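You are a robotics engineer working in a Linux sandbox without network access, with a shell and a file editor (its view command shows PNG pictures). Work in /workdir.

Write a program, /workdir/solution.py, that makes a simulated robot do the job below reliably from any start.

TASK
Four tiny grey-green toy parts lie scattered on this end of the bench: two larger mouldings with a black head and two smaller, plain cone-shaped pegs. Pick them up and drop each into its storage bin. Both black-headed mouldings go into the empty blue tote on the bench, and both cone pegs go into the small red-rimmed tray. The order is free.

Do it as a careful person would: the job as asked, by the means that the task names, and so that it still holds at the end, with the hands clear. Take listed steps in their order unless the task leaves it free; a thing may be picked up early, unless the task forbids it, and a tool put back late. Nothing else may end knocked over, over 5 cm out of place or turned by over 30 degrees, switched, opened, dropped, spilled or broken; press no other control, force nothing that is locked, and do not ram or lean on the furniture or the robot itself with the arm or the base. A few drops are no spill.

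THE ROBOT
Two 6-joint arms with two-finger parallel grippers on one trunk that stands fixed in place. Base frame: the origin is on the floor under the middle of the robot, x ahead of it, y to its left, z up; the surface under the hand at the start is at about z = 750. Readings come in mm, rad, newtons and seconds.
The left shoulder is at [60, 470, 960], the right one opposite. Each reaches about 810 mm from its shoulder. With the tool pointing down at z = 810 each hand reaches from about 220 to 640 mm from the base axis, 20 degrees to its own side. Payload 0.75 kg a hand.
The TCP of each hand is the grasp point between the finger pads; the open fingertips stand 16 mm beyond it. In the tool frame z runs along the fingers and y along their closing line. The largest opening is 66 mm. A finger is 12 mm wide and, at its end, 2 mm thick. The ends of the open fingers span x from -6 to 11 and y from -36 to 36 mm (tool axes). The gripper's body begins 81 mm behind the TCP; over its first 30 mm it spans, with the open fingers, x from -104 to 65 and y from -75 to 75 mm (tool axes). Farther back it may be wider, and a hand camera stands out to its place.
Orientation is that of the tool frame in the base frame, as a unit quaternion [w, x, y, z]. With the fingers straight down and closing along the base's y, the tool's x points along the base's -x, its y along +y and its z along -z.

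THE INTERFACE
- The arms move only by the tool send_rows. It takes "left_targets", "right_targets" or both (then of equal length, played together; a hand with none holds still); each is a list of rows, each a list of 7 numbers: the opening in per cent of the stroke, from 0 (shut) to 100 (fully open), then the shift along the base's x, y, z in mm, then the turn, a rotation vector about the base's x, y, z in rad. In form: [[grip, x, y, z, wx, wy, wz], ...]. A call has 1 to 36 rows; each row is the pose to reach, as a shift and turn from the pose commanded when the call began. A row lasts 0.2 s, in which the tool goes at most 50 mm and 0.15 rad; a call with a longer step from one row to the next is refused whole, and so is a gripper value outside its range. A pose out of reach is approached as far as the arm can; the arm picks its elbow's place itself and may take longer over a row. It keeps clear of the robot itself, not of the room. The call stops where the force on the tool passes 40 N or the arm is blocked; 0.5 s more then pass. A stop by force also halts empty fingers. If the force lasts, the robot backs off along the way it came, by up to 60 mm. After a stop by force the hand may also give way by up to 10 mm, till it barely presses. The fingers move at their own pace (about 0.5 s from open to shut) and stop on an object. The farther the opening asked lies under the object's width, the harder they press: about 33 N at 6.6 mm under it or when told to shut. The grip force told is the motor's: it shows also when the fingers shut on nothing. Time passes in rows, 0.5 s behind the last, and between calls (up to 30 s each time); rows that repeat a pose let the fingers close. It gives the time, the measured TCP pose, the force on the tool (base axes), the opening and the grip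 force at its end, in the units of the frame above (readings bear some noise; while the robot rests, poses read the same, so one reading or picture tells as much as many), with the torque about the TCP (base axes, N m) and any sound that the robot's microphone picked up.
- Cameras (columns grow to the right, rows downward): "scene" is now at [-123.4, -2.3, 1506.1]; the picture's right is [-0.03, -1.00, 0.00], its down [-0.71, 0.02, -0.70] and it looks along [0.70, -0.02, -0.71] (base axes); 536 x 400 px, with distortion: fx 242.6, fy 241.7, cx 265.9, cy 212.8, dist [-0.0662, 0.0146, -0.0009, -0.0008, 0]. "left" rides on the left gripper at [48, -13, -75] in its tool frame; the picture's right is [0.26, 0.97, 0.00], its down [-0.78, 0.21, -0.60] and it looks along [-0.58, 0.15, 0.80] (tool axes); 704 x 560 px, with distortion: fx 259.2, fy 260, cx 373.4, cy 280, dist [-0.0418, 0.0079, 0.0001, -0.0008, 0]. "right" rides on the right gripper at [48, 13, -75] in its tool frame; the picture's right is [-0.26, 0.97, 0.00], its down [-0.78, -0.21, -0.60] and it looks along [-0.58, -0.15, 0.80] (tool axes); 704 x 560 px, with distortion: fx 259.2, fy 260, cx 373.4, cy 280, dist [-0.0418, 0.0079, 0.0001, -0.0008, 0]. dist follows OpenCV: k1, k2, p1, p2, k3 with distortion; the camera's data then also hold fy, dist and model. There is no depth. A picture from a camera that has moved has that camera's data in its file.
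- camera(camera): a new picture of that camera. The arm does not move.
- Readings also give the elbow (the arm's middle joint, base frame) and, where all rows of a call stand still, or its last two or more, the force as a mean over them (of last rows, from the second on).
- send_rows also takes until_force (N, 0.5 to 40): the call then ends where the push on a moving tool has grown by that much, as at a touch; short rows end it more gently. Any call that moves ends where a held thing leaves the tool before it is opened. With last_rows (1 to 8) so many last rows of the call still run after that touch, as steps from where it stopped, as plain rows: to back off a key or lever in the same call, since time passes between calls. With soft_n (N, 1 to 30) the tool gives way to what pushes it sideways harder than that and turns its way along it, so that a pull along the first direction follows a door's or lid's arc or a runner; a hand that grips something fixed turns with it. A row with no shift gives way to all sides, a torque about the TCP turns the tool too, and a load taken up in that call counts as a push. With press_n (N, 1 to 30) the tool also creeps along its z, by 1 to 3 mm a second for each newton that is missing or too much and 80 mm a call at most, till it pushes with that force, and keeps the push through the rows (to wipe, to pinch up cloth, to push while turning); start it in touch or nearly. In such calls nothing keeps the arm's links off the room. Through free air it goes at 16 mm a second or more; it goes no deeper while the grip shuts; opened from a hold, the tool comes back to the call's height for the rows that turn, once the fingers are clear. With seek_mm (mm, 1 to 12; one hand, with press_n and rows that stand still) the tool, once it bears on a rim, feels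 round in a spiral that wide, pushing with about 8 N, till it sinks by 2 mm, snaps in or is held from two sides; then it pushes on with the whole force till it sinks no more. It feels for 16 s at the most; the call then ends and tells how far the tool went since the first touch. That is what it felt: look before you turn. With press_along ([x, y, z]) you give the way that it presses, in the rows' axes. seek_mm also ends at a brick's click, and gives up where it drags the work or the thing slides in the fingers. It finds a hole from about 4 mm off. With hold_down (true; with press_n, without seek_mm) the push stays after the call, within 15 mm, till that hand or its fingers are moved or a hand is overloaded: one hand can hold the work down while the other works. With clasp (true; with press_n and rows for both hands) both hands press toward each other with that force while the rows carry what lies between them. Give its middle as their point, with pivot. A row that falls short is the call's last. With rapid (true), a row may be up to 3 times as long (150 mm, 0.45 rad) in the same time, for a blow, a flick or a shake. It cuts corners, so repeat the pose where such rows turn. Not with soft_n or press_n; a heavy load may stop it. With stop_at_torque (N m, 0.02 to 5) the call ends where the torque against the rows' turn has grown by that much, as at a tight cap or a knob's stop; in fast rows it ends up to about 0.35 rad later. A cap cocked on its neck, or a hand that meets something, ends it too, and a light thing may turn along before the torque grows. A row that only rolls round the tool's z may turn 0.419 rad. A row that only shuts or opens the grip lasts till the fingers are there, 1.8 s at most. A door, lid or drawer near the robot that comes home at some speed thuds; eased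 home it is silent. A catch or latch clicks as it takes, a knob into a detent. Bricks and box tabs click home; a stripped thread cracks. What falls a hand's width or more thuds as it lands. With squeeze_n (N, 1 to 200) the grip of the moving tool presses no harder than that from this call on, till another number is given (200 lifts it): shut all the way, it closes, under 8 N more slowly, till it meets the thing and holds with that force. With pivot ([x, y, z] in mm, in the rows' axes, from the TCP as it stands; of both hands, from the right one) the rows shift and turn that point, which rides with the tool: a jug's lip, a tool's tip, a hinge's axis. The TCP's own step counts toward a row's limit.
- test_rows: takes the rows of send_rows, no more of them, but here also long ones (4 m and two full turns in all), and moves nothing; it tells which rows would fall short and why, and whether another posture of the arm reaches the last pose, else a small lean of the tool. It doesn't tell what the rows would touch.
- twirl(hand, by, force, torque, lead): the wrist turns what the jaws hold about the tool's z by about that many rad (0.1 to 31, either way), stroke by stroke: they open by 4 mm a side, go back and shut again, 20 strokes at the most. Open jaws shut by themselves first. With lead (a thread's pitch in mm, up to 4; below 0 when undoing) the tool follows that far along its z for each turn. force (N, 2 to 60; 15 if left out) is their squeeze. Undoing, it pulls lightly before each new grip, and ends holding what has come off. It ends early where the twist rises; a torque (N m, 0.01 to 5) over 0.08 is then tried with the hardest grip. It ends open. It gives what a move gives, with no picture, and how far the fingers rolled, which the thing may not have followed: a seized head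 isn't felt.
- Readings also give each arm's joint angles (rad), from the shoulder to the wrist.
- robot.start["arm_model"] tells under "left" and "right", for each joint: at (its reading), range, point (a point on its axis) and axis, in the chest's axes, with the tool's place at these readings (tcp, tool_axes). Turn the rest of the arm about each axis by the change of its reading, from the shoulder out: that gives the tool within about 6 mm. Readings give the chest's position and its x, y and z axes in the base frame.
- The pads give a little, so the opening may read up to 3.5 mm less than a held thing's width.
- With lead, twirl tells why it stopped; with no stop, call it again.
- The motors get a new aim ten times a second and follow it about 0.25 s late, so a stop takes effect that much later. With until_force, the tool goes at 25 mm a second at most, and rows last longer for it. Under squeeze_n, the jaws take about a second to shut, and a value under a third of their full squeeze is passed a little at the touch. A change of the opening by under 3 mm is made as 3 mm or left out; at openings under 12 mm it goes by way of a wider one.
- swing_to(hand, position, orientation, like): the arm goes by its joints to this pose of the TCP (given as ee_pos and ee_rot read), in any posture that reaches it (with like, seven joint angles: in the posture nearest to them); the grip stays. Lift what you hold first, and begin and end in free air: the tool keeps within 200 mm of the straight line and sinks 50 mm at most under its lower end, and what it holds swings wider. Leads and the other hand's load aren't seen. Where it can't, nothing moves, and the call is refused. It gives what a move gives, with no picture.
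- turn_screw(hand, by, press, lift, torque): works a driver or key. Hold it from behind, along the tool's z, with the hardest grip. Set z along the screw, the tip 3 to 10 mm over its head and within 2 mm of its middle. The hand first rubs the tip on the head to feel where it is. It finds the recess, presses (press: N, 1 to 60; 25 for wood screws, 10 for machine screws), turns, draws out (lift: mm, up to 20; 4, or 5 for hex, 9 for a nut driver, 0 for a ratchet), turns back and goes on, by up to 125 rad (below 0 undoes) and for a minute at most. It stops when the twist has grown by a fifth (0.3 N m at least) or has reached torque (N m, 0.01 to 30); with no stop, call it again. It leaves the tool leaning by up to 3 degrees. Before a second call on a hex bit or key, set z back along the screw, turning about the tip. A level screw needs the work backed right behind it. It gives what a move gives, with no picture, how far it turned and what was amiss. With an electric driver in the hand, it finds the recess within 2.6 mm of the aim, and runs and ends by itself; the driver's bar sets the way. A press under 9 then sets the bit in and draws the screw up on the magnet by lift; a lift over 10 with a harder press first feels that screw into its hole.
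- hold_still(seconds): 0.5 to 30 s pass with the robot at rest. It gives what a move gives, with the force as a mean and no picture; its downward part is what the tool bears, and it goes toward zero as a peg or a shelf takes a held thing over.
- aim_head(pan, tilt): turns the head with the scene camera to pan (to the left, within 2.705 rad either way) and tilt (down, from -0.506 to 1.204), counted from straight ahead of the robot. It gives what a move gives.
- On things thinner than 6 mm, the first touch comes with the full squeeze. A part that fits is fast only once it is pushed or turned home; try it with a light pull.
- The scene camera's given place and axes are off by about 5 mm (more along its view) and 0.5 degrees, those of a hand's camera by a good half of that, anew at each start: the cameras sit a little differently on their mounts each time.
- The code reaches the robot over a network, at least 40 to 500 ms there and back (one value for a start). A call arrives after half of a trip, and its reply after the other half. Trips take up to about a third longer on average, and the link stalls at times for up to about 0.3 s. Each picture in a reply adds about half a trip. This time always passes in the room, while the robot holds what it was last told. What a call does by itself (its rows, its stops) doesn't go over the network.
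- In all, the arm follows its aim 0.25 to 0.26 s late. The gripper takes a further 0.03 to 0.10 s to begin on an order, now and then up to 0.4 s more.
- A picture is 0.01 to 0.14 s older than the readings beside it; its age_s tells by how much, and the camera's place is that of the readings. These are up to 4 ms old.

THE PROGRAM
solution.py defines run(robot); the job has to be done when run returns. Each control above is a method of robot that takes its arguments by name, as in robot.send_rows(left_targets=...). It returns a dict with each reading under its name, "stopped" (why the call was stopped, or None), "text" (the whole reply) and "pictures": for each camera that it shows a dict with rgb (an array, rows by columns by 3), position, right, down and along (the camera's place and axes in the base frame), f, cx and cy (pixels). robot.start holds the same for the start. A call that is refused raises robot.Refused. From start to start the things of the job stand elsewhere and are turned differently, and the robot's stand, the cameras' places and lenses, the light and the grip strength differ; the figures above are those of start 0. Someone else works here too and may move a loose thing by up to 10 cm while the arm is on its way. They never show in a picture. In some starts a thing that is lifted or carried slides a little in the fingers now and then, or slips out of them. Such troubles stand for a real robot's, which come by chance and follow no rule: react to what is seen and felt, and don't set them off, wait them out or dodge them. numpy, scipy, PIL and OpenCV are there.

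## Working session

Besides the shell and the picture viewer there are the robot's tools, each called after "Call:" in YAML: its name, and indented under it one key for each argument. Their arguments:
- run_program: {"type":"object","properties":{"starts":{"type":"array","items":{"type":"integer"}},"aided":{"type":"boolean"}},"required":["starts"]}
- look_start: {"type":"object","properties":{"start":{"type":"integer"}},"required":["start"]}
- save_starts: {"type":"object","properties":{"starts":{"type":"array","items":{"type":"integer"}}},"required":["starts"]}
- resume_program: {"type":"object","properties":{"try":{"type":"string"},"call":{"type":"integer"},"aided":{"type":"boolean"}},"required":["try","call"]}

Start 0 reads:
clock: 0.0
left_ee_pos: [326.7, 261.7, 1097.4]
left_ee_rot: [-0.003, 0.001, 1.0, 0.003]
left_contact_force: [1.1, -0.2, 0.0]
left_torque: [0.0, 0.04, 0.0]
left_grip_width: 66.0
left_finger_force: 0.1
left_joint angles: [0.665, -0.058, 0.0, 1.515, -0.002, 1.695, 0.661]
left_elbow: [93.2, 444.0, 1262.9]
right_ee_pos: [285.2, -55.1, 1068.8]
right_ee_rot: [-0.003, -0.001, 1.0, -0.005]
right_contact_force: [1.2, 1.0, 0.1]
right_torque: [-0.05, 0.04, 0.0]
right_grip_width: 66.0
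right_finger_force: 0.0
right_joint angles: [1.073, 0.436, 0.0, 0.927, 0.0, 1.791, 1.072]
right_elbow: [145.9, -311.0, 1207.0]
chest position: [0.0, -0.1, 960.0]
chest axes: [[1.0, 0.0, 0.0], [0.0, 1.0, 0.0], [0.0, 0.0, 1.0]]
head pan, tilt: [-0.026, 0.791]
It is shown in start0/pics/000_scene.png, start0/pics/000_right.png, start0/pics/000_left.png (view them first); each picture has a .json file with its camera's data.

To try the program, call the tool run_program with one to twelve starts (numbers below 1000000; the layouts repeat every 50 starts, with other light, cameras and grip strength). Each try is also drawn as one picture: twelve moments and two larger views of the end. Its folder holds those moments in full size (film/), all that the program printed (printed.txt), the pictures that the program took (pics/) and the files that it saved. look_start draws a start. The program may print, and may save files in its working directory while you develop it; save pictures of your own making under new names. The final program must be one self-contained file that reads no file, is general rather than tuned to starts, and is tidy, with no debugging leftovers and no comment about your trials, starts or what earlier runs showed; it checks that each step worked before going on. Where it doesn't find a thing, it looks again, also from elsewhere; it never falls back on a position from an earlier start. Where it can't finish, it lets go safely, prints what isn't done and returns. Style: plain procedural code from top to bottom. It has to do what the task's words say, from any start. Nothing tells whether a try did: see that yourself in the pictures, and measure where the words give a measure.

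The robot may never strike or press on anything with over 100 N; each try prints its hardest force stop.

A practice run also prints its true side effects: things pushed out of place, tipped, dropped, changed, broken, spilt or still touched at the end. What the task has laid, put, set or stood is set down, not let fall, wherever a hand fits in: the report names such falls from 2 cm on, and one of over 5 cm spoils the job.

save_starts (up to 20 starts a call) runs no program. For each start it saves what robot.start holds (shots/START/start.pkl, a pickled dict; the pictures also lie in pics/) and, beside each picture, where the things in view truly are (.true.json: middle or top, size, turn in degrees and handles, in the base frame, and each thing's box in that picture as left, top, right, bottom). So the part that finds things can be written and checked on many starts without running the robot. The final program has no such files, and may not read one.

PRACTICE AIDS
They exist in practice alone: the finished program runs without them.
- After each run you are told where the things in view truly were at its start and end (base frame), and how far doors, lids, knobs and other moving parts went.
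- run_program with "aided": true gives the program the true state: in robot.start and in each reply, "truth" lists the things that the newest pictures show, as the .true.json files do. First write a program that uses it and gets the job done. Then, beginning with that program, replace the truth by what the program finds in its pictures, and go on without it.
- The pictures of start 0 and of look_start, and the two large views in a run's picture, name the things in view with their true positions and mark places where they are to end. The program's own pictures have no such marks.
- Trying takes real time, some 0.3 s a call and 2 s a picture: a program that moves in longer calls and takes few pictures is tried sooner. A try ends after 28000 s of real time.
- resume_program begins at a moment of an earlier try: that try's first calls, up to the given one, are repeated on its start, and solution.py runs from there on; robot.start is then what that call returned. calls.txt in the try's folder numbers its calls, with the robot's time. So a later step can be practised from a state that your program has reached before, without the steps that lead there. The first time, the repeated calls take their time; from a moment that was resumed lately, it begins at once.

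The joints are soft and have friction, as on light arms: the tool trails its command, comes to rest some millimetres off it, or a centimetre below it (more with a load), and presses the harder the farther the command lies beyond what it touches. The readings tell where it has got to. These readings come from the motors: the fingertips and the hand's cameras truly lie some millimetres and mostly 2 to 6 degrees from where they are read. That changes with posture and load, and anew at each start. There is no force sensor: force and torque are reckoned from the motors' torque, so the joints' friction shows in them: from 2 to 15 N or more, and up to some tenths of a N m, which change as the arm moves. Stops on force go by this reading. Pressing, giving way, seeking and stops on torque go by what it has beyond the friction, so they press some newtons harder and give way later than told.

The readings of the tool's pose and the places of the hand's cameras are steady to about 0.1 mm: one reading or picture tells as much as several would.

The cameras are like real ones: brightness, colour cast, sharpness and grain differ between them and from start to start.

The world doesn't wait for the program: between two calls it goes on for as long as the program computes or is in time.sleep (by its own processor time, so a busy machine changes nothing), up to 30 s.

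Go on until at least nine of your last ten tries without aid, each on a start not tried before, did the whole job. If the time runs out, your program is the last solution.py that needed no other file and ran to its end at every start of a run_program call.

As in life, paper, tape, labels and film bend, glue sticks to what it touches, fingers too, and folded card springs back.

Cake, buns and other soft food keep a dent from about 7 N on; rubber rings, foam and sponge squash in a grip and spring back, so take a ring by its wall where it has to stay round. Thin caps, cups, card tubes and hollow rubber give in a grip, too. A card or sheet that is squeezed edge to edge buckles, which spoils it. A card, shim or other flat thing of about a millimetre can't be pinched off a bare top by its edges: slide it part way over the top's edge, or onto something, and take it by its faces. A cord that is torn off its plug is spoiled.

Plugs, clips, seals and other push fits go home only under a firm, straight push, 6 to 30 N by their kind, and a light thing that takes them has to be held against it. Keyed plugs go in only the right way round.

```bash
cd /workdir; ls -laR . | head -50; cat start0/pics/*.json; nproc; free -g; python3 -c "import cv2, scipy, numpy; print(cv2.__version__, scipy.__version__, numpy.__version__)"; pip list 2>/dev/null
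```

```text
.:
total 16
drwxr-xr-x  4 agent agent 4096 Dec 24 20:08 .
drwxr-xr-x 22 root  root  4096 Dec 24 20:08 ..
drwxr-xr-x  2 agent agent 4096 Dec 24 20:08 pics
drwxr-xr-x  3 agent agent 4096 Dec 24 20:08 start0

./pics:
total 8
drwxr-xr-x 2 agent agent 4096 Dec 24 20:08 .
drwxr-xr-x 4 agent agent 4096 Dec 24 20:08 ..

./start0:
total 12
drwxr-xr-x 3 agent agent 4096 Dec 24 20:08 .
drwxr-xr-x 4 agent agent 4096 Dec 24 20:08 ..
drwxr-xr-x 2 agent agent 4096 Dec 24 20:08 pics

./start0/pics:
total 1232
drwxr-xr-x 2 agent agent   4096 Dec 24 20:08 .
drwxr-xr-x 3 agent agent   4096 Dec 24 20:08 ..
-rw-r--r-- 1 agent agent    274 Jan  1  1970 000_left.json
-rw-r--r-- 1 agent agent 463367 Jan  1  1970 000_left.png
-rw-r--r-- 1 agent agent    275 Jan  1  1970 000_right.json
-rw-r--r-- 1 agent agent 469279 Jan  1  1970 000_right.png
-rw-r--r-- 1 agent agent    277 Jan  1  1970 000_scene.json
-rw-r--r-- 1 agent agent 301329 Jan  1  1970 000_scene.png
{"position": [279.5, 248.0, 1172.1], "right": [-0.2544, 0.9671, 0.008], "down": [0.7784, 0.1998, 0.5951], "along": [0.5739, 0.1577, -0.8036], "f": 259.2, "cx": 373.4, "cy": 280.0, "fy": 260.0, "dist": [-0.0418, 0.0079, 0.0001, -0.0008, 0], "model": "radial", "age_s": 0.031}{"position": [236.2, -41.2, 1142.9], "right": [0.254, 0.9671, -0.0119], "down": [0.7787, -0.1971, 0.5956], "along": [0.5737, -0.1605, -0.8032], "f": 259.2, "cx": 373.4, "cy": 280.0, "fy": 260.0, "dist": [-0.0418, 0.0079, 0.0001, -0.0008, 0], "model": "radial", "age_s": 0.04}{"position": [-123.4, -2.3, 1506.1], "right": [-0.0268, -0.9996, 0.0], "down": [-0.7101, 0.0191, -0.7038], "along": [0.7036, -0.0189, -0.7104], "f": 242.6, "cx": 265.9, "cy": 212.8, "fy": 241.7, "dist": [-0.0662, 0.0146, -0.0009, -0.0008, 0], "model": "radial", "age_s": 0.028}2
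               total        used        free      shared  buff/cache   available
Mem:               3           0           3           0           0           3
Swap:              0           0           0
4.12.0 1.16.1 2.3.5
```

View /workdir/start0/pics/000_scene.png

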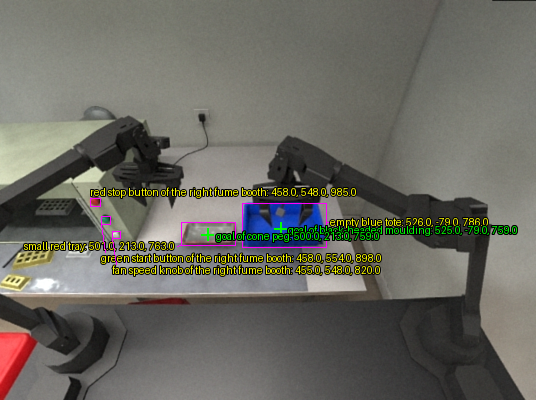

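View /workdir/start0/pics/000_right.png

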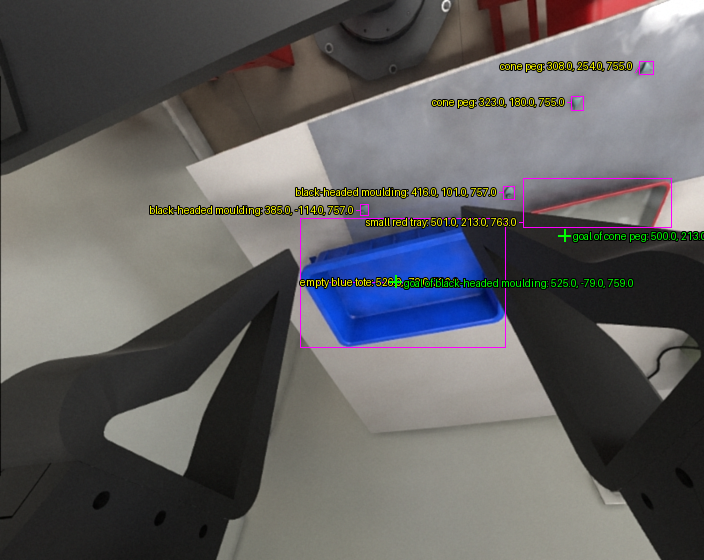

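View /workdir/start0/pics/000_left.png

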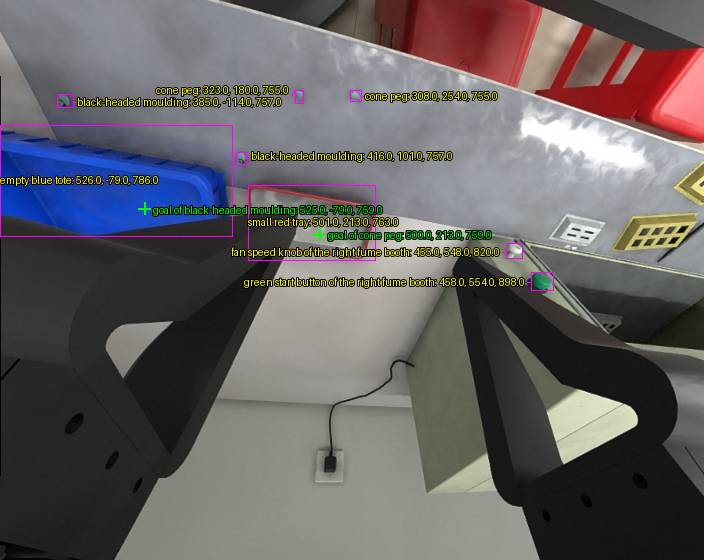

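Call:
save_starts:
  starts: [0,1,2,3,4,5,6,7,8,9,10,11,12,13,14,15,16,17,18,19]

```text
shots/0: start.pkl, pics/000_scene.true.json, pics/000_right.true.json, pics/000_left.true.json
shots/1: start.pkl, pics/000_scene.true.json, pics/000_right.true.json, pics/000_left.true.json
shots/2: start.pkl, pics/000_scene.true.json, pics/000_right.true.json, pics/000_left.true.json
shots/3: start.pkl, pics/000_scene.true.json, pics/000_right.true.json, pics/000_left.true.json
shots/4: start.pkl, pics/000_scene.true.json, pics/000_right.true.json, pics/000_left.true.json
shots/5: start.pkl, pics/000_scene.true.json, pics/000_right.true.json, pics/000_left.true.json
shots/6: start.pkl, pics/000_scene.true.json, pics/000_right.true.json, pics/000_left.true.json
shots/7: start.pkl, pics/000_scene.true.json, pics/000_right.true.json, pics/000_left.true.json
shots/8: start.pkl, pics/000_scene.true.json, pics/000_right.true.json, pics/000_left.true.json
shots/9: start.pkl, pics/000_scene.true.json, pics/000_right.true.json, pics/000_left.true.json
shots/10: start.pkl, pics/000_scene.true.json, pics/000_right.true.json, pics/000_left.true.json
shots/11: start.pkl, pics/000_scene.true.json, pics/000_right.true.json, pics/000_left.true.json
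shots/12: start.pkl, pics/000_scene.true.json, pics/000_right.true.json, pics/000_left.true.json
shots/13: start.pkl, pics/000_scene.true.json, pics/000_right.true.json, pics/000_left.true.json
shots/14: start.pkl, pics/000_scene.true.json, pics/000_right.true.json, pics/000_left.true.json
shots/15: start.pkl, pics/000_scene.true.json, pics/000_right.true.json, pics/000_left.true.json
shots/16: start.pkl, pics/000_scene.true.json, pics/000_right.true.json, pics/000_left.true.json
shots/17: start.pkl, pics/000_scene.true.json, pics/000_right.true.json, pics/000_left.true.json
shots/18: start.pkl, pics/000_scene.true.json, pics/000_right.true.json, pics/000_left.true.json
shots/19: start.pkl, pics/000_scene.true.json, pics/000_right.true.json, pics/000_left.true.json
```

```bash
cd /workdir; ls -R shots/0; for c in scene left right; do cat shots/0/pics/000_$c.true.json; echo; done; python3 -c "
import pickle
d=pickle.load(open('shots/0/start.pkl','rb'))
for k,v in d.items():
    if k=='pictures':
        for c,p in v.items(): print(c,{a:(b if a!='rgb' else b.shape) for a,b in p.items()})
    else: print(repr(k),':',v)
"
```

```text
shots/0:
pics
start.pkl

shots/0/pics:
000_left.json
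000_left.png
000_left.true.json
000_right.json
000_right.png
000_right.true.json
000_scene.json
000_scene.png
000_scene.true.json
{"time_s": 0.0, "things": [{"name": "black-headed moulding", "centre": [416.0, 101.0, 757.0], "size": [18.0, 13.0, 7.0], "yaw": -11.0, "tilt": 0, "foot_top_z": [753.0, 760.0]}, {"name": "empty blue tote", "centre": [526.0, -79.0, 786.0], "size": [310.0, 200.0, 68.0], "yaw": -90.0, "tilt": 1, "foot_top_z": [750.0, 822.0], "box": [242, 203, 326, 247]}, {"name": "black-headed moulding", "centre": [385.0, -114.0, 757.0], "size": [18.0, 13.0, 7.0], "yaw": -48.0, "tilt": 0, "foot_top_z": [753.0, 760.0]}, {"name": "cone peg", "centre": [323.0, 180.0, 755.0], "size": [11.0, 6.0, 13.0], "yaw": -90.0, "tilt": 82, "foot_top_z": [751.0, 759.0]}, {"name": "small red tray", "centre": [501.0, 213.0, 763.0], "size": [200.0, 110.0, 22.0], "yaw": -90.0, "tilt": 2, "foot_top_z": [750.0, 776.0], "box": [181, 222, 235, 245]}, {"name": "cone peg", "centre": [308.0, 254.0, 755.0], "size": [11.0, 6.0, 13.0], "yaw": -20.0, "tilt": 82, "foot_top_z": [751.0, 759.0]}, {"name": "red stop button of the right fume booth", "centre": [458.0, 548.0, 985.0], "handles": [[450.0, 548.0, 985.0]], "moves": "slides", "axis": [1.0, 0.0, 0.0], "now": -0.0, "shut_open": [0.0, 4.0], "box": [90, 198, 100, 206]}, {"name": "green start button of the right fume booth", "centre": [458.0, 554.0, 898.0], "handles": [[450.0, 554.0, 898.0]], "moves": "slides", "axis": [1.0, 0.0, 0.0], "now": -0.0, "shut_open": [0.0, 4.0], "box": [101, 216, 110, 224]}, {"name": "fan speed knob of the right fume booth", "centre": [455.0, 548.0, 820.0], "handles": [[452.0, 548.0, 820.0]], "moves": "turns", "axis": [1.0, 0.0, 0.0], "pivot": [468.0, 548.0, 820.0], "now": 0.0, "shut_open": [0.0, 120.0], "box": [112, 231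, 120, 238]}]}
{"time_s": 0.0, "things": [{"name": "black-headed moulding", "centre": [416.0, 101.0, 757.0], "size": [18.0, 13.0, 7.0], "yaw": -11.0, "tilt": 0, "foot_top_z": [753.0, 760.0], "box": [236, 152, 247, 164]}, {"name": "empty blue tote", "centre": [526.0, -79.0, 786.0], "size": [310.0, 200.0, 68.0], "yaw": -90.0, "tilt": 1, "foot_top_z": [750.0, 822.0], "box": [0, 125, 232, 236]}, {"name": "black-headed moulding", "centre": [385.0, -114.0, 757.0], "size": [18.0, 13.0, 7.0], "yaw": -48.0, "tilt": 0, "foot_top_z": [753.0, 760.0], "box": [57, 94, 73, 107]}, {"name": "cone peg", "centre": [323.0, 180.0, 755.0], "size": [11.0, 6.0, 13.0], "yaw": -90.0, "tilt": 82, "foot_top_z": [751.0, 759.0], "box": [295, 90, 303, 103]}, {"name": "small red tray", "centre": [501.0, 213.0, 763.0], "size": [200.0, 110.0, 22.0], "yaw": -90.0, "tilt": 2, "foot_top_z": [750.0, 776.0], "box": [248, 185, 375, 260]}, {"name": "cone peg", "centre": [308.0, 254.0, 755.0], "size": [11.0, 6.0, 13.0], "yaw": -20.0, "tilt": 82, "foot_top_z": [751.0, 759.0], "box": [350, 90, 361, 101]}, {"name": "red stop button of the right fume booth", "centre": [458.0, 548.0, 985.0], "handles": [[450.0, 548.0, 985.0]], "moves": "slides", "axis": [1.0, 0.0, 0.0], "now": -0.0, "shut_open": [0.0, 4.0]}, {"name": "green start button of the right fume booth", "centre": [458.0, 554.0, 898.0], "handles": [[450.0, 554.0, 898.0]], "moves": "slides", "axis": [1.0, 0.0, 0.0], "now": -0.0, "shut_open": [0.0, 4.0], "box": [531, 272, 553, 290]}, {"name": "fan speed knob of the right fume booth", "centre": [455.0, 548.0, 820.0], "handles": [[452.0, 548.0, 820.0]], "moves": "turns", "axis": [1.0, 0.0, 0.0], "pivot": [468.0, 548.0, 820.0], "now": 0.0, "shut_open": [0.0, 120.0], "box": [506, 243, 522, 258]}]}
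{"time_s": 0.0, "things": [{"name": "black-headed moulding", "centre": [416.0, 101.0, 757.0], "size": [18.0, 13.0, 7.0], "yaw": -11.0, "tilt": 0, "foot_top_z": [753.0, 760.0], "box": [503, 186, 514, 199]}, {"name": "empty blue tote", "centre": [526.0, -79.0, 786.0], "size": [310.0, 200.0, 68.0], "yaw": -90.0, "tilt": 1, "foot_top_z": [750.0, 822.0], "box": [300, 218, 505, 347]}, {"name": "black-headed moulding", "centre": [385.0, -114.0, 757.0], "size": [18.0, 13.0, 7.0], "yaw": -48.0, "tilt": 0, "foot_top_z": [753.0, 760.0], "box": [360, 204, 368, 215]}, {"name": "cone peg", "centre": [323.0, 180.0, 755.0], "size": [11.0, 6.0, 13.0], "yaw": -90.0, "tilt": 82, "foot_top_z": [751.0, 759.0], "box": [571, 96, 583, 110]}, {"name": "small red tray", "centre": [501.0, 213.0, 763.0], "size": [200.0, 110.0, 22.0], "yaw": -90.0, "tilt": 2, "foot_top_z": [750.0, 776.0], "box": [523, 178, 671, 227]}, {"name": "cone peg", "centre": [308.0, 254.0, 755.0], "size": [11.0, 6.0, 13.0], "yaw": -20.0, "tilt": 82, "foot_top_z": [751.0, 759.0], "box": [639, 61, 653, 74]}, {"name": "red stop button of the right fume booth", "centre": [458.0, 548.0, 985.0], "handles": [[450.0, 548.0, 985.0]], "moves": "slides", "axis": [1.0, 0.0, 0.0], "now": -0.0, "shut_open": [0.0, 4.0]}, {"name": "green start button of the right fume booth", "centre": [458.0, 554.0, 898.0], "handles": [[450.0, 554.0, 898.0]], "moves": "slides", "axis": [1.0, 0.0, 0.0], "now": -0.0, "shut_open": [0.0, 4.0]}, {"name": "fan speed knob of the right fume booth", "centre": [455.0, 548.0, 820.0], "handles": [[452.0, 548.0, 820.0]], "moves": "turns", "axis": [1.0, 0.0, 0.0], "pivot": [468.0, 548.0, 820.0], "now": 0.0, "shut_open": [0.0, 120.0]}]}
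'stopped' : None
'text' : clock: 0.0
left_ee_pos: [326.7, 261.7, 1097.4]
left_ee_rot: [-0.003, 0.001, 1.0, 0.003]
left_contact_force: [1.1, -0.2, 0.0]
left_torque: [0.0, 0.04, 0.0]
left_grip_width: 66.0
left_finger_force: 0.1
left_joint angles: [0.665, -0.058, 0.0, 1.515, -0.002, 1.695, 0.661]
left_elbow: [93.2, 444.0, 1262.9]
right_ee_pos: [285.2, -55.1, 1068.8]
right_ee_rot: [-0.003, -0.001, 1.0, -0.005]
right_contact_force: [1.2, 1.0, 0.1]
right_torque: [-0.05, 0.04, 0.0]
right_grip_width: 66.0
right_finger_force: 0.0
right_joint angles: [1.073, 0.436, 0.0, 0.927, 0.0, 1.791, 1.072]
right_elbow: [145.9, -311.0, 1207.0]
chest position: [0.0, -0.1, 960.0]
chest axes: [[1.0, 0.0, 0.0], [0.0, 1.0, 0.0], [0.0, 0.0, 1.0]]
head pan, tilt: [-0.026, 0.791]
'clock' : 0.0
'left_ee_pos' : [326.7, 261.7, 1097.4]
'left_ee_rot' : [-0.003, 0.001, 1.0, 0.003]
'left_contact_force' : [1.1, -0.2, 0.0]
'left_torque' : [0.0, 0.04, 0.0]
'left_grip_width' : 66.0
'left_finger_force' : 0.1
'left_joint angles' : [0.665, -0.058, 0.0, 1.515, -0.002, 1.695, 0.661]
'left_elbow' : [93.2, 444.0, 1262.9]
'right_ee_pos' : [285.2, -55.1, 1068.8]
'right_ee_rot' : [-0.003, -0.001, 1.0, -0.005]
'right_contact_force' : [1.2, 1.0, 0.1]
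'right_torque' : [-0.05, 0.04, 0.0]
'right_grip_width' : 66.0
'right_finger_force' : 0.0
'right_joint angles' : [1.073, 0.436, 0.0, 0.927, 0.0, 1.791, 1.072]
'right_elbow' : [145.9, -311.0, 1207.0]
'chest position' : [0.0, -0.1, 960.0]
'chest axes' : [[1.0, 0.0, 0.0], [0.0, 1.0, 0.0], [0.0, 0.0, 1.0]]
'head pan, tilt' : [-0.026, 0.791]
scene {'position': array([-123.4,   -2.3, 1506.1]), 'right': array([-0.0268, -0.9996,  0.    ]), 'down': array([-0.7101,  0.0191, -0.7038]), 'along': array([ 0.7036, -0.0189, -0.7104]), 'f': 242.6, 'cx': 265.9, 'cy': 212.8, 'fy': 241.7, 'dist': array([-0.0662,  0.0146, -0.0009, -0.0008,  0.    ]), 'model': 'radial', 'age_s': 0.028, 'rgb': (400, 536, 3)}
right {'position': array([ 236.2,  -41.2, 1142.9]), 'right': array([ 0.254 ,  0.9671, -0.0119]), 'down': array([ 0.7787, -0.1971,  0.5956]), 'along': array([ 0.5737, -0.1605, -0.8032]), 'f': 259.2, 'cx': 373.4, 'cy': 280.0, 'fy': 260.0, 'dist': array([-0.0418,  0.0079,  0.0001, -0.0008,  0.    ]), 'model': 'radial', 'age_s': 0.04, 'rgb': (560, 704, 3)}
left {'position': array([ 279.5,  248. , 1172.1]), 'right': array([-0.2544,  0.9671,  0.008 ]), 'down': array([0.7784, 0.1998, 0.5951]), 'along': array([ 0.5739,  0.1577, -0.8036]), 'f': 259.2, 'cx': 373.4, 'cy': 280.0, 'fy': 260.0, 'dist': array([-0.0418,  0.0079,  0.0001, -0.0008,  0.    ]), 'model': 'radial', 'age_s': 0.031, 'rgb': (560, 704, 3)}
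'arm_model' : {'left': {'at': [0.66462, -0.05742, 0.0, 1.51425, -0.00262, 1.69437, 0.66183], 'range': [[-3.05433, 3.05433], [-1.81514, 1.22173], [0.0, 0.0], [0.03491, 3.10669], [-3.05433, 3.05433], [-1.8326, 2.19911], [-3.05433, 3.05433]], 'point': [[60.0, 470.0, -48.0], [60.0, 470.0, 0.0], [60.0, 470.0, 0.0], [93.2, 444.0, 302.9], [249.6, 321.4, 325.7], [327.8, 260.1, 337.1], [327.2, 261.0, 232.3]], 'axis': [[0.0, 0.0, -1.0], [0.6167, 0.7872, 0.0], [0.0, 0.0, 0.0], [0.6167, 0.7872, 0.0], [-0.782, 0.6127, -0.1138], [0.6165, 0.7873, 0.0025], [0.0058, -0.0078, 1.0]], 'slides': [False, False, False, False, False, False, False], 'tcp': [326.8, 261.7, 137.3], 'tool_axes': [[-1.0, 0.0017, 0.0051], [0.0017, 1.0, 0.0078], [-0.0051, 0.0078, -1.0]]}, 'right': {'at': [1.0739, 0.43703, 0.0, 0.9259, 0.00035, 1.79071, 1.07111], 'range': [[-3.05433, 3.05433], [-1.81514, 1.22173], [0.0, 0.0], [0.03491, 3.10669], [-3.05433, 3.05433], [-1.8326, 2.19911], [-3.05433, 3.05433]], 'point': [[60.0, -470.0, -48.1], [60.0, -470.0, 0.0], [60.0, -470.0, 0.0], [146.3, -310.9, 246.6], [239.6, -138.9, 287.8], [286.2, -52.9, 308.5], [285.6, -54.0, 203.7]], 'axis': [[0.0, 0.0, 1.0], [-0.8791, 0.4767, 0.0], [0.0, 0.0, 0.0], [-0.8791, 0.4767, 0.0], [0.4665, 0.8601, 0.2063], [-0.8791, 0.4767, 0.0003], [-0.0061, -0.0105, -0.9999]], 'slides': [False, False, False, False, False, False, False], 'tcp': [285.1, -55.0, 108.7], 'tool_axes': [[-1.0, -0.002, 0.0053], [-0.002, 0.9999, -0.0105], [-0.0053, -0.0105, -0.9999]]}}
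```

Call:
save_starts:
  starts: [20,21,22,23,24,25,26,27,28,29,30,31,32,33,34,35,36,37,38,39]

```text
shots/20: start.pkl, pics/000_scene.true.json, pics/000_right.true.json, pics/000_left.true.json
shots/21: start.pkl, pics/000_scene.true.json, pics/000_right.true.json, pics/000_left.true.json
shots/22: start.pkl, pics/000_scene.true.json, pics/000_right.true.json, pics/000_left.true.json
shots/23: start.pkl, pics/000_scene.true.json, pics/000_right.true.json, pics/000_left.true.json
shots/24: start.pkl, pics/000_scene.true.json, pics/000_right.true.json, pics/000_left.true.json
shots/25: start.pkl, pics/000_scene.true.json, pics/000_right.true.json, pics/000_left.true.json
shots/26: start.pkl, pics/000_scene.true.json, pics/000_right.true.json, pics/000_left.true.json
shots/27: start.pkl, pics/000_scene.true.json, pics/000_right.true.json, pics/000_left.true.json
shots/28: start.pkl, pics/000_scene.true.json, pics/000_right.true.json, pics/000_left.true.json
shots/29: start.pkl, pics/000_scene.true.json, pics/000_right.true.json, pics/000_left.true.json
shots/30: start.pkl, pics/000_scene.true.json, pics/000_right.true.json, pics/000_left.true.json
shots/31: start.pkl, pics/000_scene.true.json, pics/000_right.true.json, pics/000_left.true.json
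shots/32: start.pkl, pics/000_scene.true.json, pics/000_right.true.json, pics/000_left.true.json
shots/33: start.pkl, pics/000_scene.true.json, pics/000_right.true.json, pics/000_left.true.json
shots/34: start.pkl, pics/000_scene.true.json, pics/000_right.true.json, pics/000_left.true.json
shots/35: start.pkl, pics/000_scene.true.json, pics/000_right.true.json, pics/000_left.true.json
shots/36: start.pkl, pics/000_scene.true.json, pics/000_right.true.json, pics/000_left.true.json
shots/37: start.pkl, pics/000_scene.true.json, pics/000_right.true.json, pics/000_left.true.json
shots/38: start.pkl, pics/000_scene.true.json, pics/000_right.true.json, pics/000_left.true.json
shots/39: start.pkl, pics/000_scene.true.json, pics/000_right.true.json, pics/000_left.true.json
```

```bash
cd /workdir; cat > summ.py <<'E'
import pickle, json, sys, glob, os
import numpy as np
for s in sorted(int(os.path.basename(p)) for p in glob.glob('shots/*')):
    d=pickle.load(open(f'shots/{s}/start.pkl','rb'))
    T={}
    for c in ['scene','left','right']:
        for t in json.load(open(f'shots/{s}/pics/000_{c}.true.json'))['things']:
            T.setdefault((t['name'],tuple(t['centre'])),[t,[]])
            if 'box' in t: T[(t['name'],tuple(t['centre']))][1].append(c[0])
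    print('==',s,'L',d['left_ee_pos'],d['left_ee_rot'],'R',d['right_ee_pos'],d['right_ee_rot'],d['chest position'],d['head pan, tilt'])
    for (n,c),(t,v) in sorted(T.items()):
        if 'booth' in n and 'fan' not in n: continue
        print('   ',n[:14].ljust(14),c,t.get('size'),t.get('yaw'),t.get('tilt'),t.get('foot_top_z'),''.join(v))
E
python3 summ.py | head -170
```

```text
== 0 L [326.7, 261.7, 1097.4] [-0.003, 0.001, 1.0, 0.003] R [285.2, -55.1, 1068.8] [-0.003, -0.001, 1.0, -0.005] [0.0, -0.1, 960.0] [-0.026, 0.791]
    black-headed m (385.0, -114.0, 757.0) [18.0, 13.0, 7.0] -48.0 0 [753.0, 760.0] lr
    black-headed m (416.0, 101.0, 757.0) [18.0, 13.0, 7.0] -11.0 0 [753.0, 760.0] lr
    cone peg       (308.0, 254.0, 755.0) [11.0, 6.0, 13.0] -20.0 82 [751.0, 759.0] lr
    cone peg       (323.0, 180.0, 755.0) [11.0, 6.0, 13.0] -90.0 82 [751.0, 759.0] lr
    empty blue tot (526.0, -79.0, 786.0) [310.0, 200.0, 68.0] -90.0 1 [750.0, 822.0] slr
    fan speed knob (455.0, 548.0, 820.0) None None None None sl
    small red tray (501.0, 213.0, 763.0) [200.0, 110.0, 22.0] -90.0 2 [750.0, 776.0] slr
== 1 L [331.5, 255.4, 1120.0] [-0.004, 0.001, 1.0, 0.003] R [283.5, -61.3, 1080.3] [-0.003, -0.001, 1.0, -0.005] [-0.0, -0.1, 960.2] [0.272, 0.759]
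    black-headed m (362.0, -115.0, 757.0) [18.0, 13.0, 7.0] -104.0 0 [753.0, 760.0] lr
    black-headed m (374.0, -16.0, 757.0) [18.0, 13.0, 7.0] -77.0 0 [753.0, 760.0] lr
    cone peg       (308.0, 254.0, 755.0) [11.0, 6.0, 13.0] -20.0 82 [751.0, 759.0] lr
    cone peg       (323.0, 180.0, 755.0) [11.0, 6.0, 13.0] -90.0 82 [751.0, 759.0] lr
    empty blue tot (526.0, -79.0, 786.0) [310.0, 200.0, 68.0] -90.0 1 [750.0, 822.0] slr
    fan speed knob (455.0, 548.0, 820.0) None None None None sl
    small red tray (501.0, 213.0, 763.0) [200.0, 110.0, 22.0] -90.0 2 [750.0, 776.0] slr
== 2 L [367.2, 201.2, 1004.0] [-0.003, 0.001, 1.0, 0.004] R [284.8, -54.8, 1077.4] [-0.002, -0.001, 1.0, -0.006] [-0.1, 0.0, 960.0] [-0.223, 0.881]
    black-headed m (352.0, -121.0, 757.0) [18.0, 13.0, 7.0] 156.0 0 [753.0, 760.0] lr
    black-headed m (361.0, -69.0, 757.0) [18.0, 13.0, 7.0] -77.0 0 [753.0, 760.0] lr
    cone peg       (308.0, 254.0, 755.0) [11.0, 6.0, 13.0] -20.0 82 [751.0, 759.0] lr
    cone peg       (323.0, 180.0, 755.0) [11.0, 6.0, 13.0] -90.0 82 [751.0, 759.0] lr
    empty blue tot (526.0, -79.0, 786.0) [310.0, 200.0, 68.0] -90.0 1 [750.0, 822.0] slr
    fan speed knob (455.0, 548.0, 820.0) None None None None sl
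    small red tray (501.0, 212.0, 763.0) [200.0, 110.0, 22.0] -90.0 2 [750.0, 776.0] slr
== 3 L [385.1, 341.4, 1063.0] [-0.004, 0.0, 1.0, 0.002] R [345.0, -78.7, 1002.5] [-0.004, -0.001, 1.0, -0.006] [-0.0, 0.0, 960.0] [-0.175, 0.937]
    black-headed m (286.0, 5.0, 757.0) [18.0, 13.0, 7.0] -150.0 0 [753.0, 760.0] r
    black-headed m (302.0, -62.0, 757.0) [18.0, 13.0, 7.0] 174.0 0 [753.0, 760.0] r
    cone peg       (308.0, 254.0, 755.0) [11.0, 6.0, 13.0] -20.0 82 [751.0, 759.0] lr
    cone peg       (323.0, 180.0, 755.0) [11.0, 6.0, 13.0] -90.0 82 [751.0, 759.0] lr
    empty blue tot (526.0, -79.0, 786.0) [310.0, 200.0, 68.0] -90.0 1 [750.0, 822.0] slr
    fan speed knob (455.0, 548.0, 820.0) None None None None sl
    small red tray (501.0, 212.0, 763.0) [200.0, 110.0, 22.0] -90.0 2 [750.0, 776.0] slr
== 4 L [358.3, 216.0, 1044.0] [-0.006, 0.001, 1.0, 0.003] R [342.9, -88.3, 1026.4] [-0.004, -0.002, 1.0, -0.004] [-0.2, 0.0, 960.0] [0.173, 0.991]
    black-headed m (334.0, -71.0, 757.0) [18.0, 13.0, 7.0] 146.0 0 [753.0, 760.0] lr
    black-headed m (445.0, -64.0, 757.0) [18.0, 13.0, 7.0] -3.0 0 [753.0, 760.0] lr
    cone peg       (358.0, 254.0, 755.0) [11.0, 6.0, 13.0] -20.0 82 [751.0, 759.0] lr
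    cone peg       (373.0, 180.0, 755.0) [11.0, 6.0, 13.0] -90.0 82 [751.0, 759.0] lr
    empty blue tot (576.0, -79.0, 786.0) [310.0, 200.0, 68.0] -90.0 1 [750.0, 822.0] slr
    fan speed knob (505.0, 548.0, 820.0) None None None None s
    small red tray (551.0, 212.0, 763.0) [200.0, 110.0, 22.0] -90.0 2 [750.0, 776.0] slr
== 5 L [343.9, 238.8, 1084.4] [-0.004, 0.001, 1.0, 0.004] R [347.6, -64.6, 1002.1] [-0.003, 0.0, 1.0, -0.006] [-0.1, 0.0, 960.0] [0.019, 0.911]
    black-headed m (276.0, 25.0, 757.0) [18.0, 13.0, 7.0] -35.0 0 [753.0, 760.0] lr
    black-headed m (331.0, -30.0, 757.0) [18.0, 13.0, 7.0] -10.0 0 [753.0, 760.0] lr
    cone peg       (258.0, 254.0, 755.0) [11.0, 6.0, 13.0] -20.0 82 [751.0, 759.0] l
    cone peg       (273.0, 180.0, 755.0) [11.0, 6.0, 13.0] -90.0 82 [751.0, 759.0] l
    empty blue tot (476.0, -79.0, 786.0) [310.0, 200.0, 68.0] -90.0 1 [750.0, 822.0] slr
    fan speed knob (405.0, 548.0, 820.0) None None None None sl
    small red tray (451.0, 213.0, 763.0) [200.0, 110.0, 22.0] -90.0 2 [750.0, 776.0] slr
== 6 L [352.4, 225.8, 1065.0] [-0.004, 0.001, 1.0, 0.004] R [325.6, -139.2, 1004.8] [-0.003, 0.0, 1.0, -0.003] [-0.1, 0.1, 960.0] [-0.11, 0.953]
    black-headed m (338.0, -157.0, 757.0) [18.0, 13.0, 7.0] -42.0 0 [753.0, 760.0] lr
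    black-headed m (405.0, -33.0, 757.0) [18.0, 13.0, 7.0] -82.0 0 [753.0, 760.0] lr
    cone peg       (358.0, 204.0, 755.0) [11.0, 6.0, 13.0] -20.0 82 [751.0, 759.0] lr
    cone peg       (373.0, 130.0, 755.0) [11.0, 6.0, 13.0] -90.0 82 [751.0, 759.0] lr
    empty blue tot (576.0, -129.0, 786.0) [310.0, 200.0, 68.0] -90.0 1 [750.0, 822.0] slr
    fan speed knob (505.0, 498.0, 820.0) None None None None s
    small red tray (551.0, 162.0, 763.0) [200.0, 110.0, 22.0] -90.0 2 [750.0, 776.0] sl
== 7 L [313.4, 167.0, 1109.9] [-0.004, 0.0, 1.0, 0.004] R [326.0, -137.1, 1030.1] [-0.004, 0.0, 1.0, -0.004] [-0.1, -0.2, 959.9] [-0.161, 0.81]
    black-headed m (386.0, -120.0, 757.0) [18.0, 13.0, 7.0] -134.0 0 [753.0, 760.0] lr
    black-headed m (442.0, -90.0, 757.0) [18.0, 13.0, 7.0] 97.0 0 [753.0, 760.0] lr
    cone peg       (358.0, 204.0, 755.0) [11.0, 6.0, 13.0] -20.0 82 [751.0, 759.0] lr
    cone peg       (373.0, 130.0, 755.0) [11.0, 6.0, 13.0] -90.0 82 [751.0, 759.0] lr
    empty blue tot (576.0, -129.0, 786.0) [310.0, 200.0, 68.0] -90.0 1 [750.0, 822.0] slr
    small red tray (551.0, 162.0, 763.0) [200.0, 110.0, 22.0] -90.0 2 [750.0, 776.0] slr
== 8 L [298.9, 191.0, 1102.2] [-0.003, 0.0, 1.0, 0.005] R [344.9, -78.7, 1002.4] [-0.004, -0.001, 1.0, -0.006] [-0.0, 0.1, 960.0] [-0.134, 0.939]
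    black-headed m (274.0, -127.0, 757.0) [18.0, 13.0, 7.0] -58.0 0 [753.0, 760.0] lr
    black-headed m (355.0, -8.0, 757.0) [18.0, 13.0, 7.0] -179.0 0 [753.0, 760.0] lr
    cone peg       (308.0, 254.0, 755.0) [11.0, 6.0, 13.0] -20.0 82 [751.0, 759.0] l
    cone peg       (323.0, 180.0, 755.0) [11.0, 6.0, 13.0] -90.0 82 [751.0, 759.0] lr
    empty blue tot (526.0, -79.0, 786.0) [310.0, 200.0, 68.0] -90.0 1 [750.0, 822.0] slr
    small red tray (501.0, 212.0, 763.0) [200.0, 110.0, 22.0] -90.0 2 [750.0, 776.0] slr
== 9 L [305.6, 286.1, 1105.2] [-0.004, 0.001, 1.0, 0.004] R [353.9, -3.3, 1004.0] [-0.003, -0.001, 1.0, -0.004] [0.1, -0.1, 959.9] [-0.038, 0.796]
    black-headed m (252.0, -84.0, 757.0) [18.0, 13.0, 7.0] 87.0 0 [753.0, 760.0] lr
    black-headed m (263.0, 76.0, 757.0) [18.0, 13.0, 7.0] -79.0 0 [753.0, 760.0] lr
    cone peg       (258.0, 304.0, 755.0) [11.0, 6.0, 13.0] -20.0 82 [751.0, 759.0] l
    cone peg       (273.0, 230.0, 755.0) [11.0, 6.0, 13.0] -90.0 82 [751.0, 759.0] l
    empty blue tot (476.0, -29.0, 786.0) [310.0, 200.0, 68.0] -90.0 1 [750.0, 822.0] slr
    fan speed knob (405.0, 598.0, 820.0) None None None None sl
    small red tray (451.0, 262.0, 763.0) [200.0, 110.0, 22.0] -90.0 2 [750.0, 776.0] slr
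== 10 L [359.6, 214.4, 1005.1] [-0.003, 0.001, 1.0, 0.003] R [342.4, -87.5, 1002.6] [-0.004, -0.002, 1.0, -0.005] [-0.1, -0.0, 960.0] [-0.257, 0.864]
    black-headed m (335.0, -36.0, 757.0) [18.0, 13.0, 7.0] -173.0 0 [753.0, 760.0] lr
    black-headed m (364.0, -74.0, 757.0) [18.0, 13.0, 7.0] 20.0 0 [753.0, 760.0] lr
    cone peg       (308.0, 254.0, 755.0) [11.0, 6.0, 13.0] -20.0 82 [751.0, 759.0] lr
    cone peg       (323.0, 180.0, 755.0) [11.0, 6.0, 13.0] -90.0 82 [751.0, 759.0] lr
    empty blue tot (526.0, -79.0, 786.0) [310.0, 200.0, 68.0] -90.0 1 [750.0, 822.0] slr
    fan speed knob (455.0, 548.0, 820.0) None None None None sl
    small red tray (501.0, 213.0, 763.0) [200.0, 110.0, 22.0] -90.0 2 [750.0, 776.0] slr
== 11 L [373.9, 314.0, 1073.3] [-0.004, 0.0, 1.0, 0.003] R [350.0, -51.3, 1002.4] [-0.004, 0.0, 1.0, -0.006] [-0.0, -0.2, 960.0] [0.087, 1.038]
    black-headed m (310.0, -60.0, 757.0) [18.0, 13.0, 7.0] -88.0 0 [753.0, 760.0] r
    black-headed m (403.0, 98.0, 757.0) [18.0, 13.0, 7.0] -7.0 0 [753.0, 760.0] lr
    cone peg       (308.0, 254.0, 755.0) [11.0, 6.0, 13.0] -20.0 82 [751.0, 759.0] lr
    cone peg       (323.0, 180.0, 755.0) [11.0, 6.0, 13.0] -90.0 82 [751.0, 759.0] lr
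    empty blue tot (526.0, -79.0, 786.0) [310.0, 200.0, 68.0] -90.0 1 [750.0, 822.0] slr
    fan speed knob (455.0, 548.0, 820.0) None None None None sl
    small red tray (501.0, 213.0, 763.0) [200.0, 110.0, 22.0] -90.0 2 [750.0, 776.0] slr
== 12 L [445.4, 396.0, 1039.1] [-0.005, 0.0, 1.0, 0.001] R [353.1, -24.9, 1001.9] [-0.004, -0.001, 1.0, -0.006] [0.1, -0.0, 960.0] [-0.031, 0.836]
    black-headed m (298.0, 96.0, 757.0) [18.0, 13.0, 7.0] -99.0 0 [753.0, 760.0] r
    black-headed m (305.0, 24.0, 757.0) [18.0, 13.0, 7.0] 139.0 0 [753.0, 760.0] r
    cone peg       (308.0, 254.0, 755.0) [11.0, 6.0, 13.0] -20.0 82 [751.0, 759.0] r
    cone peg       (323.0, 180.0, 755.0) [11.0, 6.0, 13.0] -90.0 82 [751.0, 759.0] r
    empty blue tot (526.0, -79.0, 786.0) [310.0, 200.0, 68.0] -90.0 1 [750.0, 822.0] slr
    fan speed knob (455.0, 548.0, 820.0) None None None None sl
    small red tray (501.0, 212.0, 763.0) [200.0, 110.0, 22.0] -90.0 2 [750.0, 776.0] slr
    steel paint ma (425.0, 710.0, 759.0) [95.0, 55.0, 12.0] -90.0 0 [753.0, 765.0] sl
== 13 L [339.5, 244.3, 1057.3] [-0.004, 0.001, 1.0, 0.003] R [350.3, -47.0, 1002.2] [-0.005, -0.001, 1.0, -0.005] [-0.1, -0.0, 960.0] [0.178, 0.841]
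    black-headed m (402.0, 85.0, 757.0) [18.0, 13.0, 7.0] 34.0 0 [753.0, 760.0] lr
    black-headed m (427.0, -112.0, 757.0) [18.0, 13.0, 7.0] -122.0 0 [753.0, 760.0] lr
    cone peg       (358.0, 254.0, 755.0) [11.0, 6.0, 13.0] -20.0 82 [751.0, 759.0] lr
    cone peg       (373.0, 180.0, 755.0) [11.0, 6.0, 13.0] -90.0 82 [751.0, 759.0] lr
    empty blue tot (576.0, -79.0, 786.0) [310.0, 200.0, 68.0] -90.0 1 [750.0, 822.0] slr
    fan speed knob (505.0, 548.0, 820.0) None None None None s
    small red tray (551.0, 212.0, 763.0) [200.0, 110.0, 22.0] -90.0 2 [750.0, 776.0] slr
== 14 L [303.9, 182.3, 1095.9] [-0.004, 0.001, 1.0, 0.004] R [286.6, -41.4, 1050.4] [-0.004, -0.001, 1.0, -0.006] [-0.1, -0.0, 960.0] [0.016, 0.922]
    black-headed m (330.0, 75.0, 757.0) [18.0, 13.0, 7.0] -123.0 0 [753.0, 760.0] lr
    black-headed m (358.0, -94.0, 757.0) [18.0, 13.0, 7.0] -140.0 0 [753.0, 760.0] lr
    cone peg       (308.0, 254.0, 755.0) [11.0, 6.0, 13.0] -20.0 82 [751.0, 759.0] lr
    cone peg       (323.0, 180.0, 755.0) [11.0, 6.0, 13.0] -90.0 82 [751.0, 759.0] lr
    empty blue tot (526.0, -79.0, 786.0) [310.0, 200.0, 68.0] -90.0 1 [750.0, 822.0] slr
    small red tray (501.0, 212.0, 763.0) [200.0, 110.0, 22.0] -90.0 2 [750.0, 776.0] slr
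== 15 L [306.1, 179.0, 1070.7] [-0.004, 0.001, 1.0, 0.004] R [343.3, -85.3, 1002.6] [-0.004, -0.001, 1.0, -0.006] [0.1, 0.1, 960.1] [-0.072, 0.829]
    black-headed m (295.0, -55.0, 757.0) [18.0, 13.0, 7.0] 23.0 0 [753.0, 760.0] lr
    black-headed m (361.0, -1.0, 757.0) [18.0, 13.0, 7.0] -85.0 0 [753.0, 760.0] lr
    cone peg       (308.0, 254.0, 755.0) [11.0, 6.0, 13.0] -20.0 82 [751.0, 759.0] l
    cone peg       (323.0, 180.0, 755.0) [11.0, 6.0, 13.0] -90.0 82 [751.0, 759.0] lr
    empty blue tot (526.0, -79.0, 786.0) [310.0, 200.0, 68.0] -90.0 1 [750.0, 822.0] slr
    small red tray (501.0, 213.0, 763.0) [200.0, 110.0, 22.0] -90.0 2 [750.0, 776.0] slr
== 16 L [335.6, 250.2, 1092.5] [-0.004, 0.001, 1.0, 0.003] R [351.7, -35.9, 1002.2] [-0.004, -0.001, 1.0, -0.007] [0.0, -0.1, 959.9] [0.065, 0.937]
    black-headed m (354.0, -66.0, 757.0) [18.0, 13.0, 7.0] 45.0 0 [753.0, 760.0] lr
    black-headed m (402.0, 84.0, 757.0) [18.0, 13.0, 7.0] 43.0 0 [753.0, 760.0] lr
    cone peg       (358.0, 254.0, 755.0) [11.0, 6.0, 13.0] -20.0 82 [751.0, 759.0] lr
    cone peg       (373.0, 180.0, 755.0) [11.0, 6.0, 13.0] -90.0 82 [751.0, 759.0] lr
    empty blue tot (576.0, -79.0, 786.0) [310.0, 200.0, 68.0] -90.0 1 [750.0, 822.0] slr
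    fan speed knob (505.0, 548.0, 820.0) None None None None s
    small red tray (551.0, 212.0, 763.0) [200.0, 110.0, 22.0] -90.0 2 [750.0, 776.0] slr
== 17 L [378.5, 410.6, 1084.8] [-0.004, 0.0, 1.0, 0.002] R [350.8, -46.8, 1001.6] [-0.004, -0.001, 1.0, -0.006] [-0.0, 0.1, 960.1] [0.325, 0.778]
    black-headed m (323.0, 93.0, 757.0) [18.0, 13.0, 7.0] 58.0 0 [753.0, 760.0] lr
    black-headed m (379.0, -1.0, 757.0) [18.0, 13.0, 7.0] -9.0 0 [753.0, 760.0] r
    cone peg       (308.0, 304.0, 755.0) [11.0, 6.0, 13.0] -20.0 82 [751.0, 759.0] l
    cone peg       (323.0, 230.0, 755.0) [11.0, 6.0, 13.0] -90.0 82 [751.0, 759.0] lr
    empty blue tot (526.0, -29.0, 786.0) [310.0, 200.0, 68.0] -90.0 1 [750.0, 822.0] slr
    fan speed knob (455.0, 598.0, 820.0) None None None None sl
    small red tray (501.0, 262.0, 763.0) [200.0, 110.0, 22.0] -90.0 2 [750.0, 776.0] slr
== 18 L [310.2, 171.7, 1093.3] [-0.003, 0.001, 1.0, 0.004] R [339.4, -99.6, 1002.9] [-0.004, -0.001, 1.0, -0.005] [0.1, 0.0, 960.2] [-0.183, 0.925]
    black-headed m (305.0, -19.0, 757.0) [18.0, 13.0, 7.0] -89.0 0 [753.0, 760.0] lr
    black-headed m (395.0, -102.0, 757.0) [18.0, 13.0, 7.0] -167.0 0 [753.0, 760.0] lr
    cone peg       (308.0, 254.0, 755.0) [11.0, 6.0, 13.0] -20.0 82 [751.0, 759.0] l
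    cone peg       (323.0, 180.0, 755.0) [11.0, 6.0, 13.0] -90.0 82 [751.0, 759.0] lr
    empty blue tot (526.0, -79.0, 786.0) [310.0, 200.0, 68.0] -90.0 1 [750.0, 822.0] slr
    small red tray (501.0, 213.0, 763.0) [200.0, 110.0, 22.0] -90.0 2 [750.0, 776.0] slr
== 19 L [363.0, 428.9, 1048.3] [-0.003, 0.001, 1.0, 0.0] R [289.7, -0.5, 1002.0] [-0.003, -0.001, 1.0, -0.008] [0.1, 0.1, 959.9] [0.286, 0.906]
    black-headed m (252.0, 116.0, 757.0) [18.0, 13.0, 7.0] 71.0 0 [753.0, 760.0] r
    black-headed m (340.0, -70.0, 757.0) [18.0, 13.0, 7.0] -94.0 0 [753.0, 760.0] r
    cone peg       (258.0, 304.0, 755.0) [11.0, 6.0, 13.0] -20.0 82 [751.0, 759.0] lr
    cone peg       (273.0, 230.0, 755.0) [11.0, 6.0, 13.0] -90.0 82 [751.0, 759.0] lr
    empty blue tot (476.0, -29.0, 786.0) [310.0, 200.0, 68.0] -90.0 1 [750.0, 822.0] slr
    fan speed knob (405.0, 598.0, 820.0) None None None None sl
    small red tray (451.0, 262.0, 763.0) [200.0, 110.0, 22.0] -90.0 2 [750.0, 776.0] slr
    steel paint ma (375.0, 760.0, 759.0) [95.0, 55.0, 12.0] -90.0 0 [753.0, 765.0] sl
== 20 L [327.7, 259.7, 1123.9] [-0.004, 0.001, 1.0, 0.003] R [345.7, -74.8, 1002.9] [-0.004, -0.001, 1.0, -0.006] [-0.0, -0.2, 960.0] [0.291, 0.899]
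    black-headed m (296.0, 16.0, 757.0) [18.0, 13.0, 7.0] 113.0 0 [753.0, 760.0] lr
    black-headed m (347.0, -126.0, 757.0) [18.0, 13.0, 7.0] 96.0 0 [753.0, 760.0] lr
    cone peg       (258.0, 254.0, 755.0) [11.0, 6.0, 13.0] -20.0 82 [751.0, 759.0] l
    cone peg       (273.0, 180.0, 755.0) [11.0, 6.0, 13.0] -90.0 82 [751.0, 759.0] lr
    empty blue tot (476.0, -79.0, 786.0) [310.0, 200.0, 68.0] -90.0 1 [750.0, 822.0] slr
    fan speed knob (405.0, 548.0, 820.0) None None None None sl
    small red tray (451.0, 213.0, 763.0) [200.0, 110.0, 22.0] -90.0 2 [750.0, 776.0] slr
== 21 L [379.7, 283.7, 1038.2] [-0.005, 0.001, 1.0, 0.002] R [347.6, -67.2, 1039.1] [-0.004, -0.001, 1.0, -0.006] [0.1, 0.1, 960.0] [-0.056, 1.049]
    black-headed m (267.0, -133.0, 757.0) [18.0, 13.0, 7.0] 121.0 0 [753.0, 760.0] r
    black-headed m (352.0, 31.0, 757.0) [18.0, 13.0, 7.0] 31.0 0 [753.0, 760.0] lr
    cone peg       (308.0, 254.0, 755.0) [11.0, 6.0, 13.0] -20.0 82 [751.0, 759.0] lr
    cone peg       (323.0, 180.0, 755.0) [11.0, 6.0, 13.0] -90.0 82 [751.0, 759.0] lrTraceback (most recent call last):
  File "/workdir/summ.py", line 13, in <module>
    print('   ',n[:14].ljust(14),c,t.get('size'),t.get('yaw'),t.get('tilt'),t.get('foot_top_z'),''.join(v))
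    ~~~~~^^^^^^^^^^^^^^^^^^^^^^^^^^^^^^^^^^^^^^^^^^^^^^^^^^^^^^^^^^^^^^^^^^^^^^^^^^^^^^^^^^^^^^^^^^^^^^^^^^
BrokenPipeError: [Errno 32] Broken pipe
```

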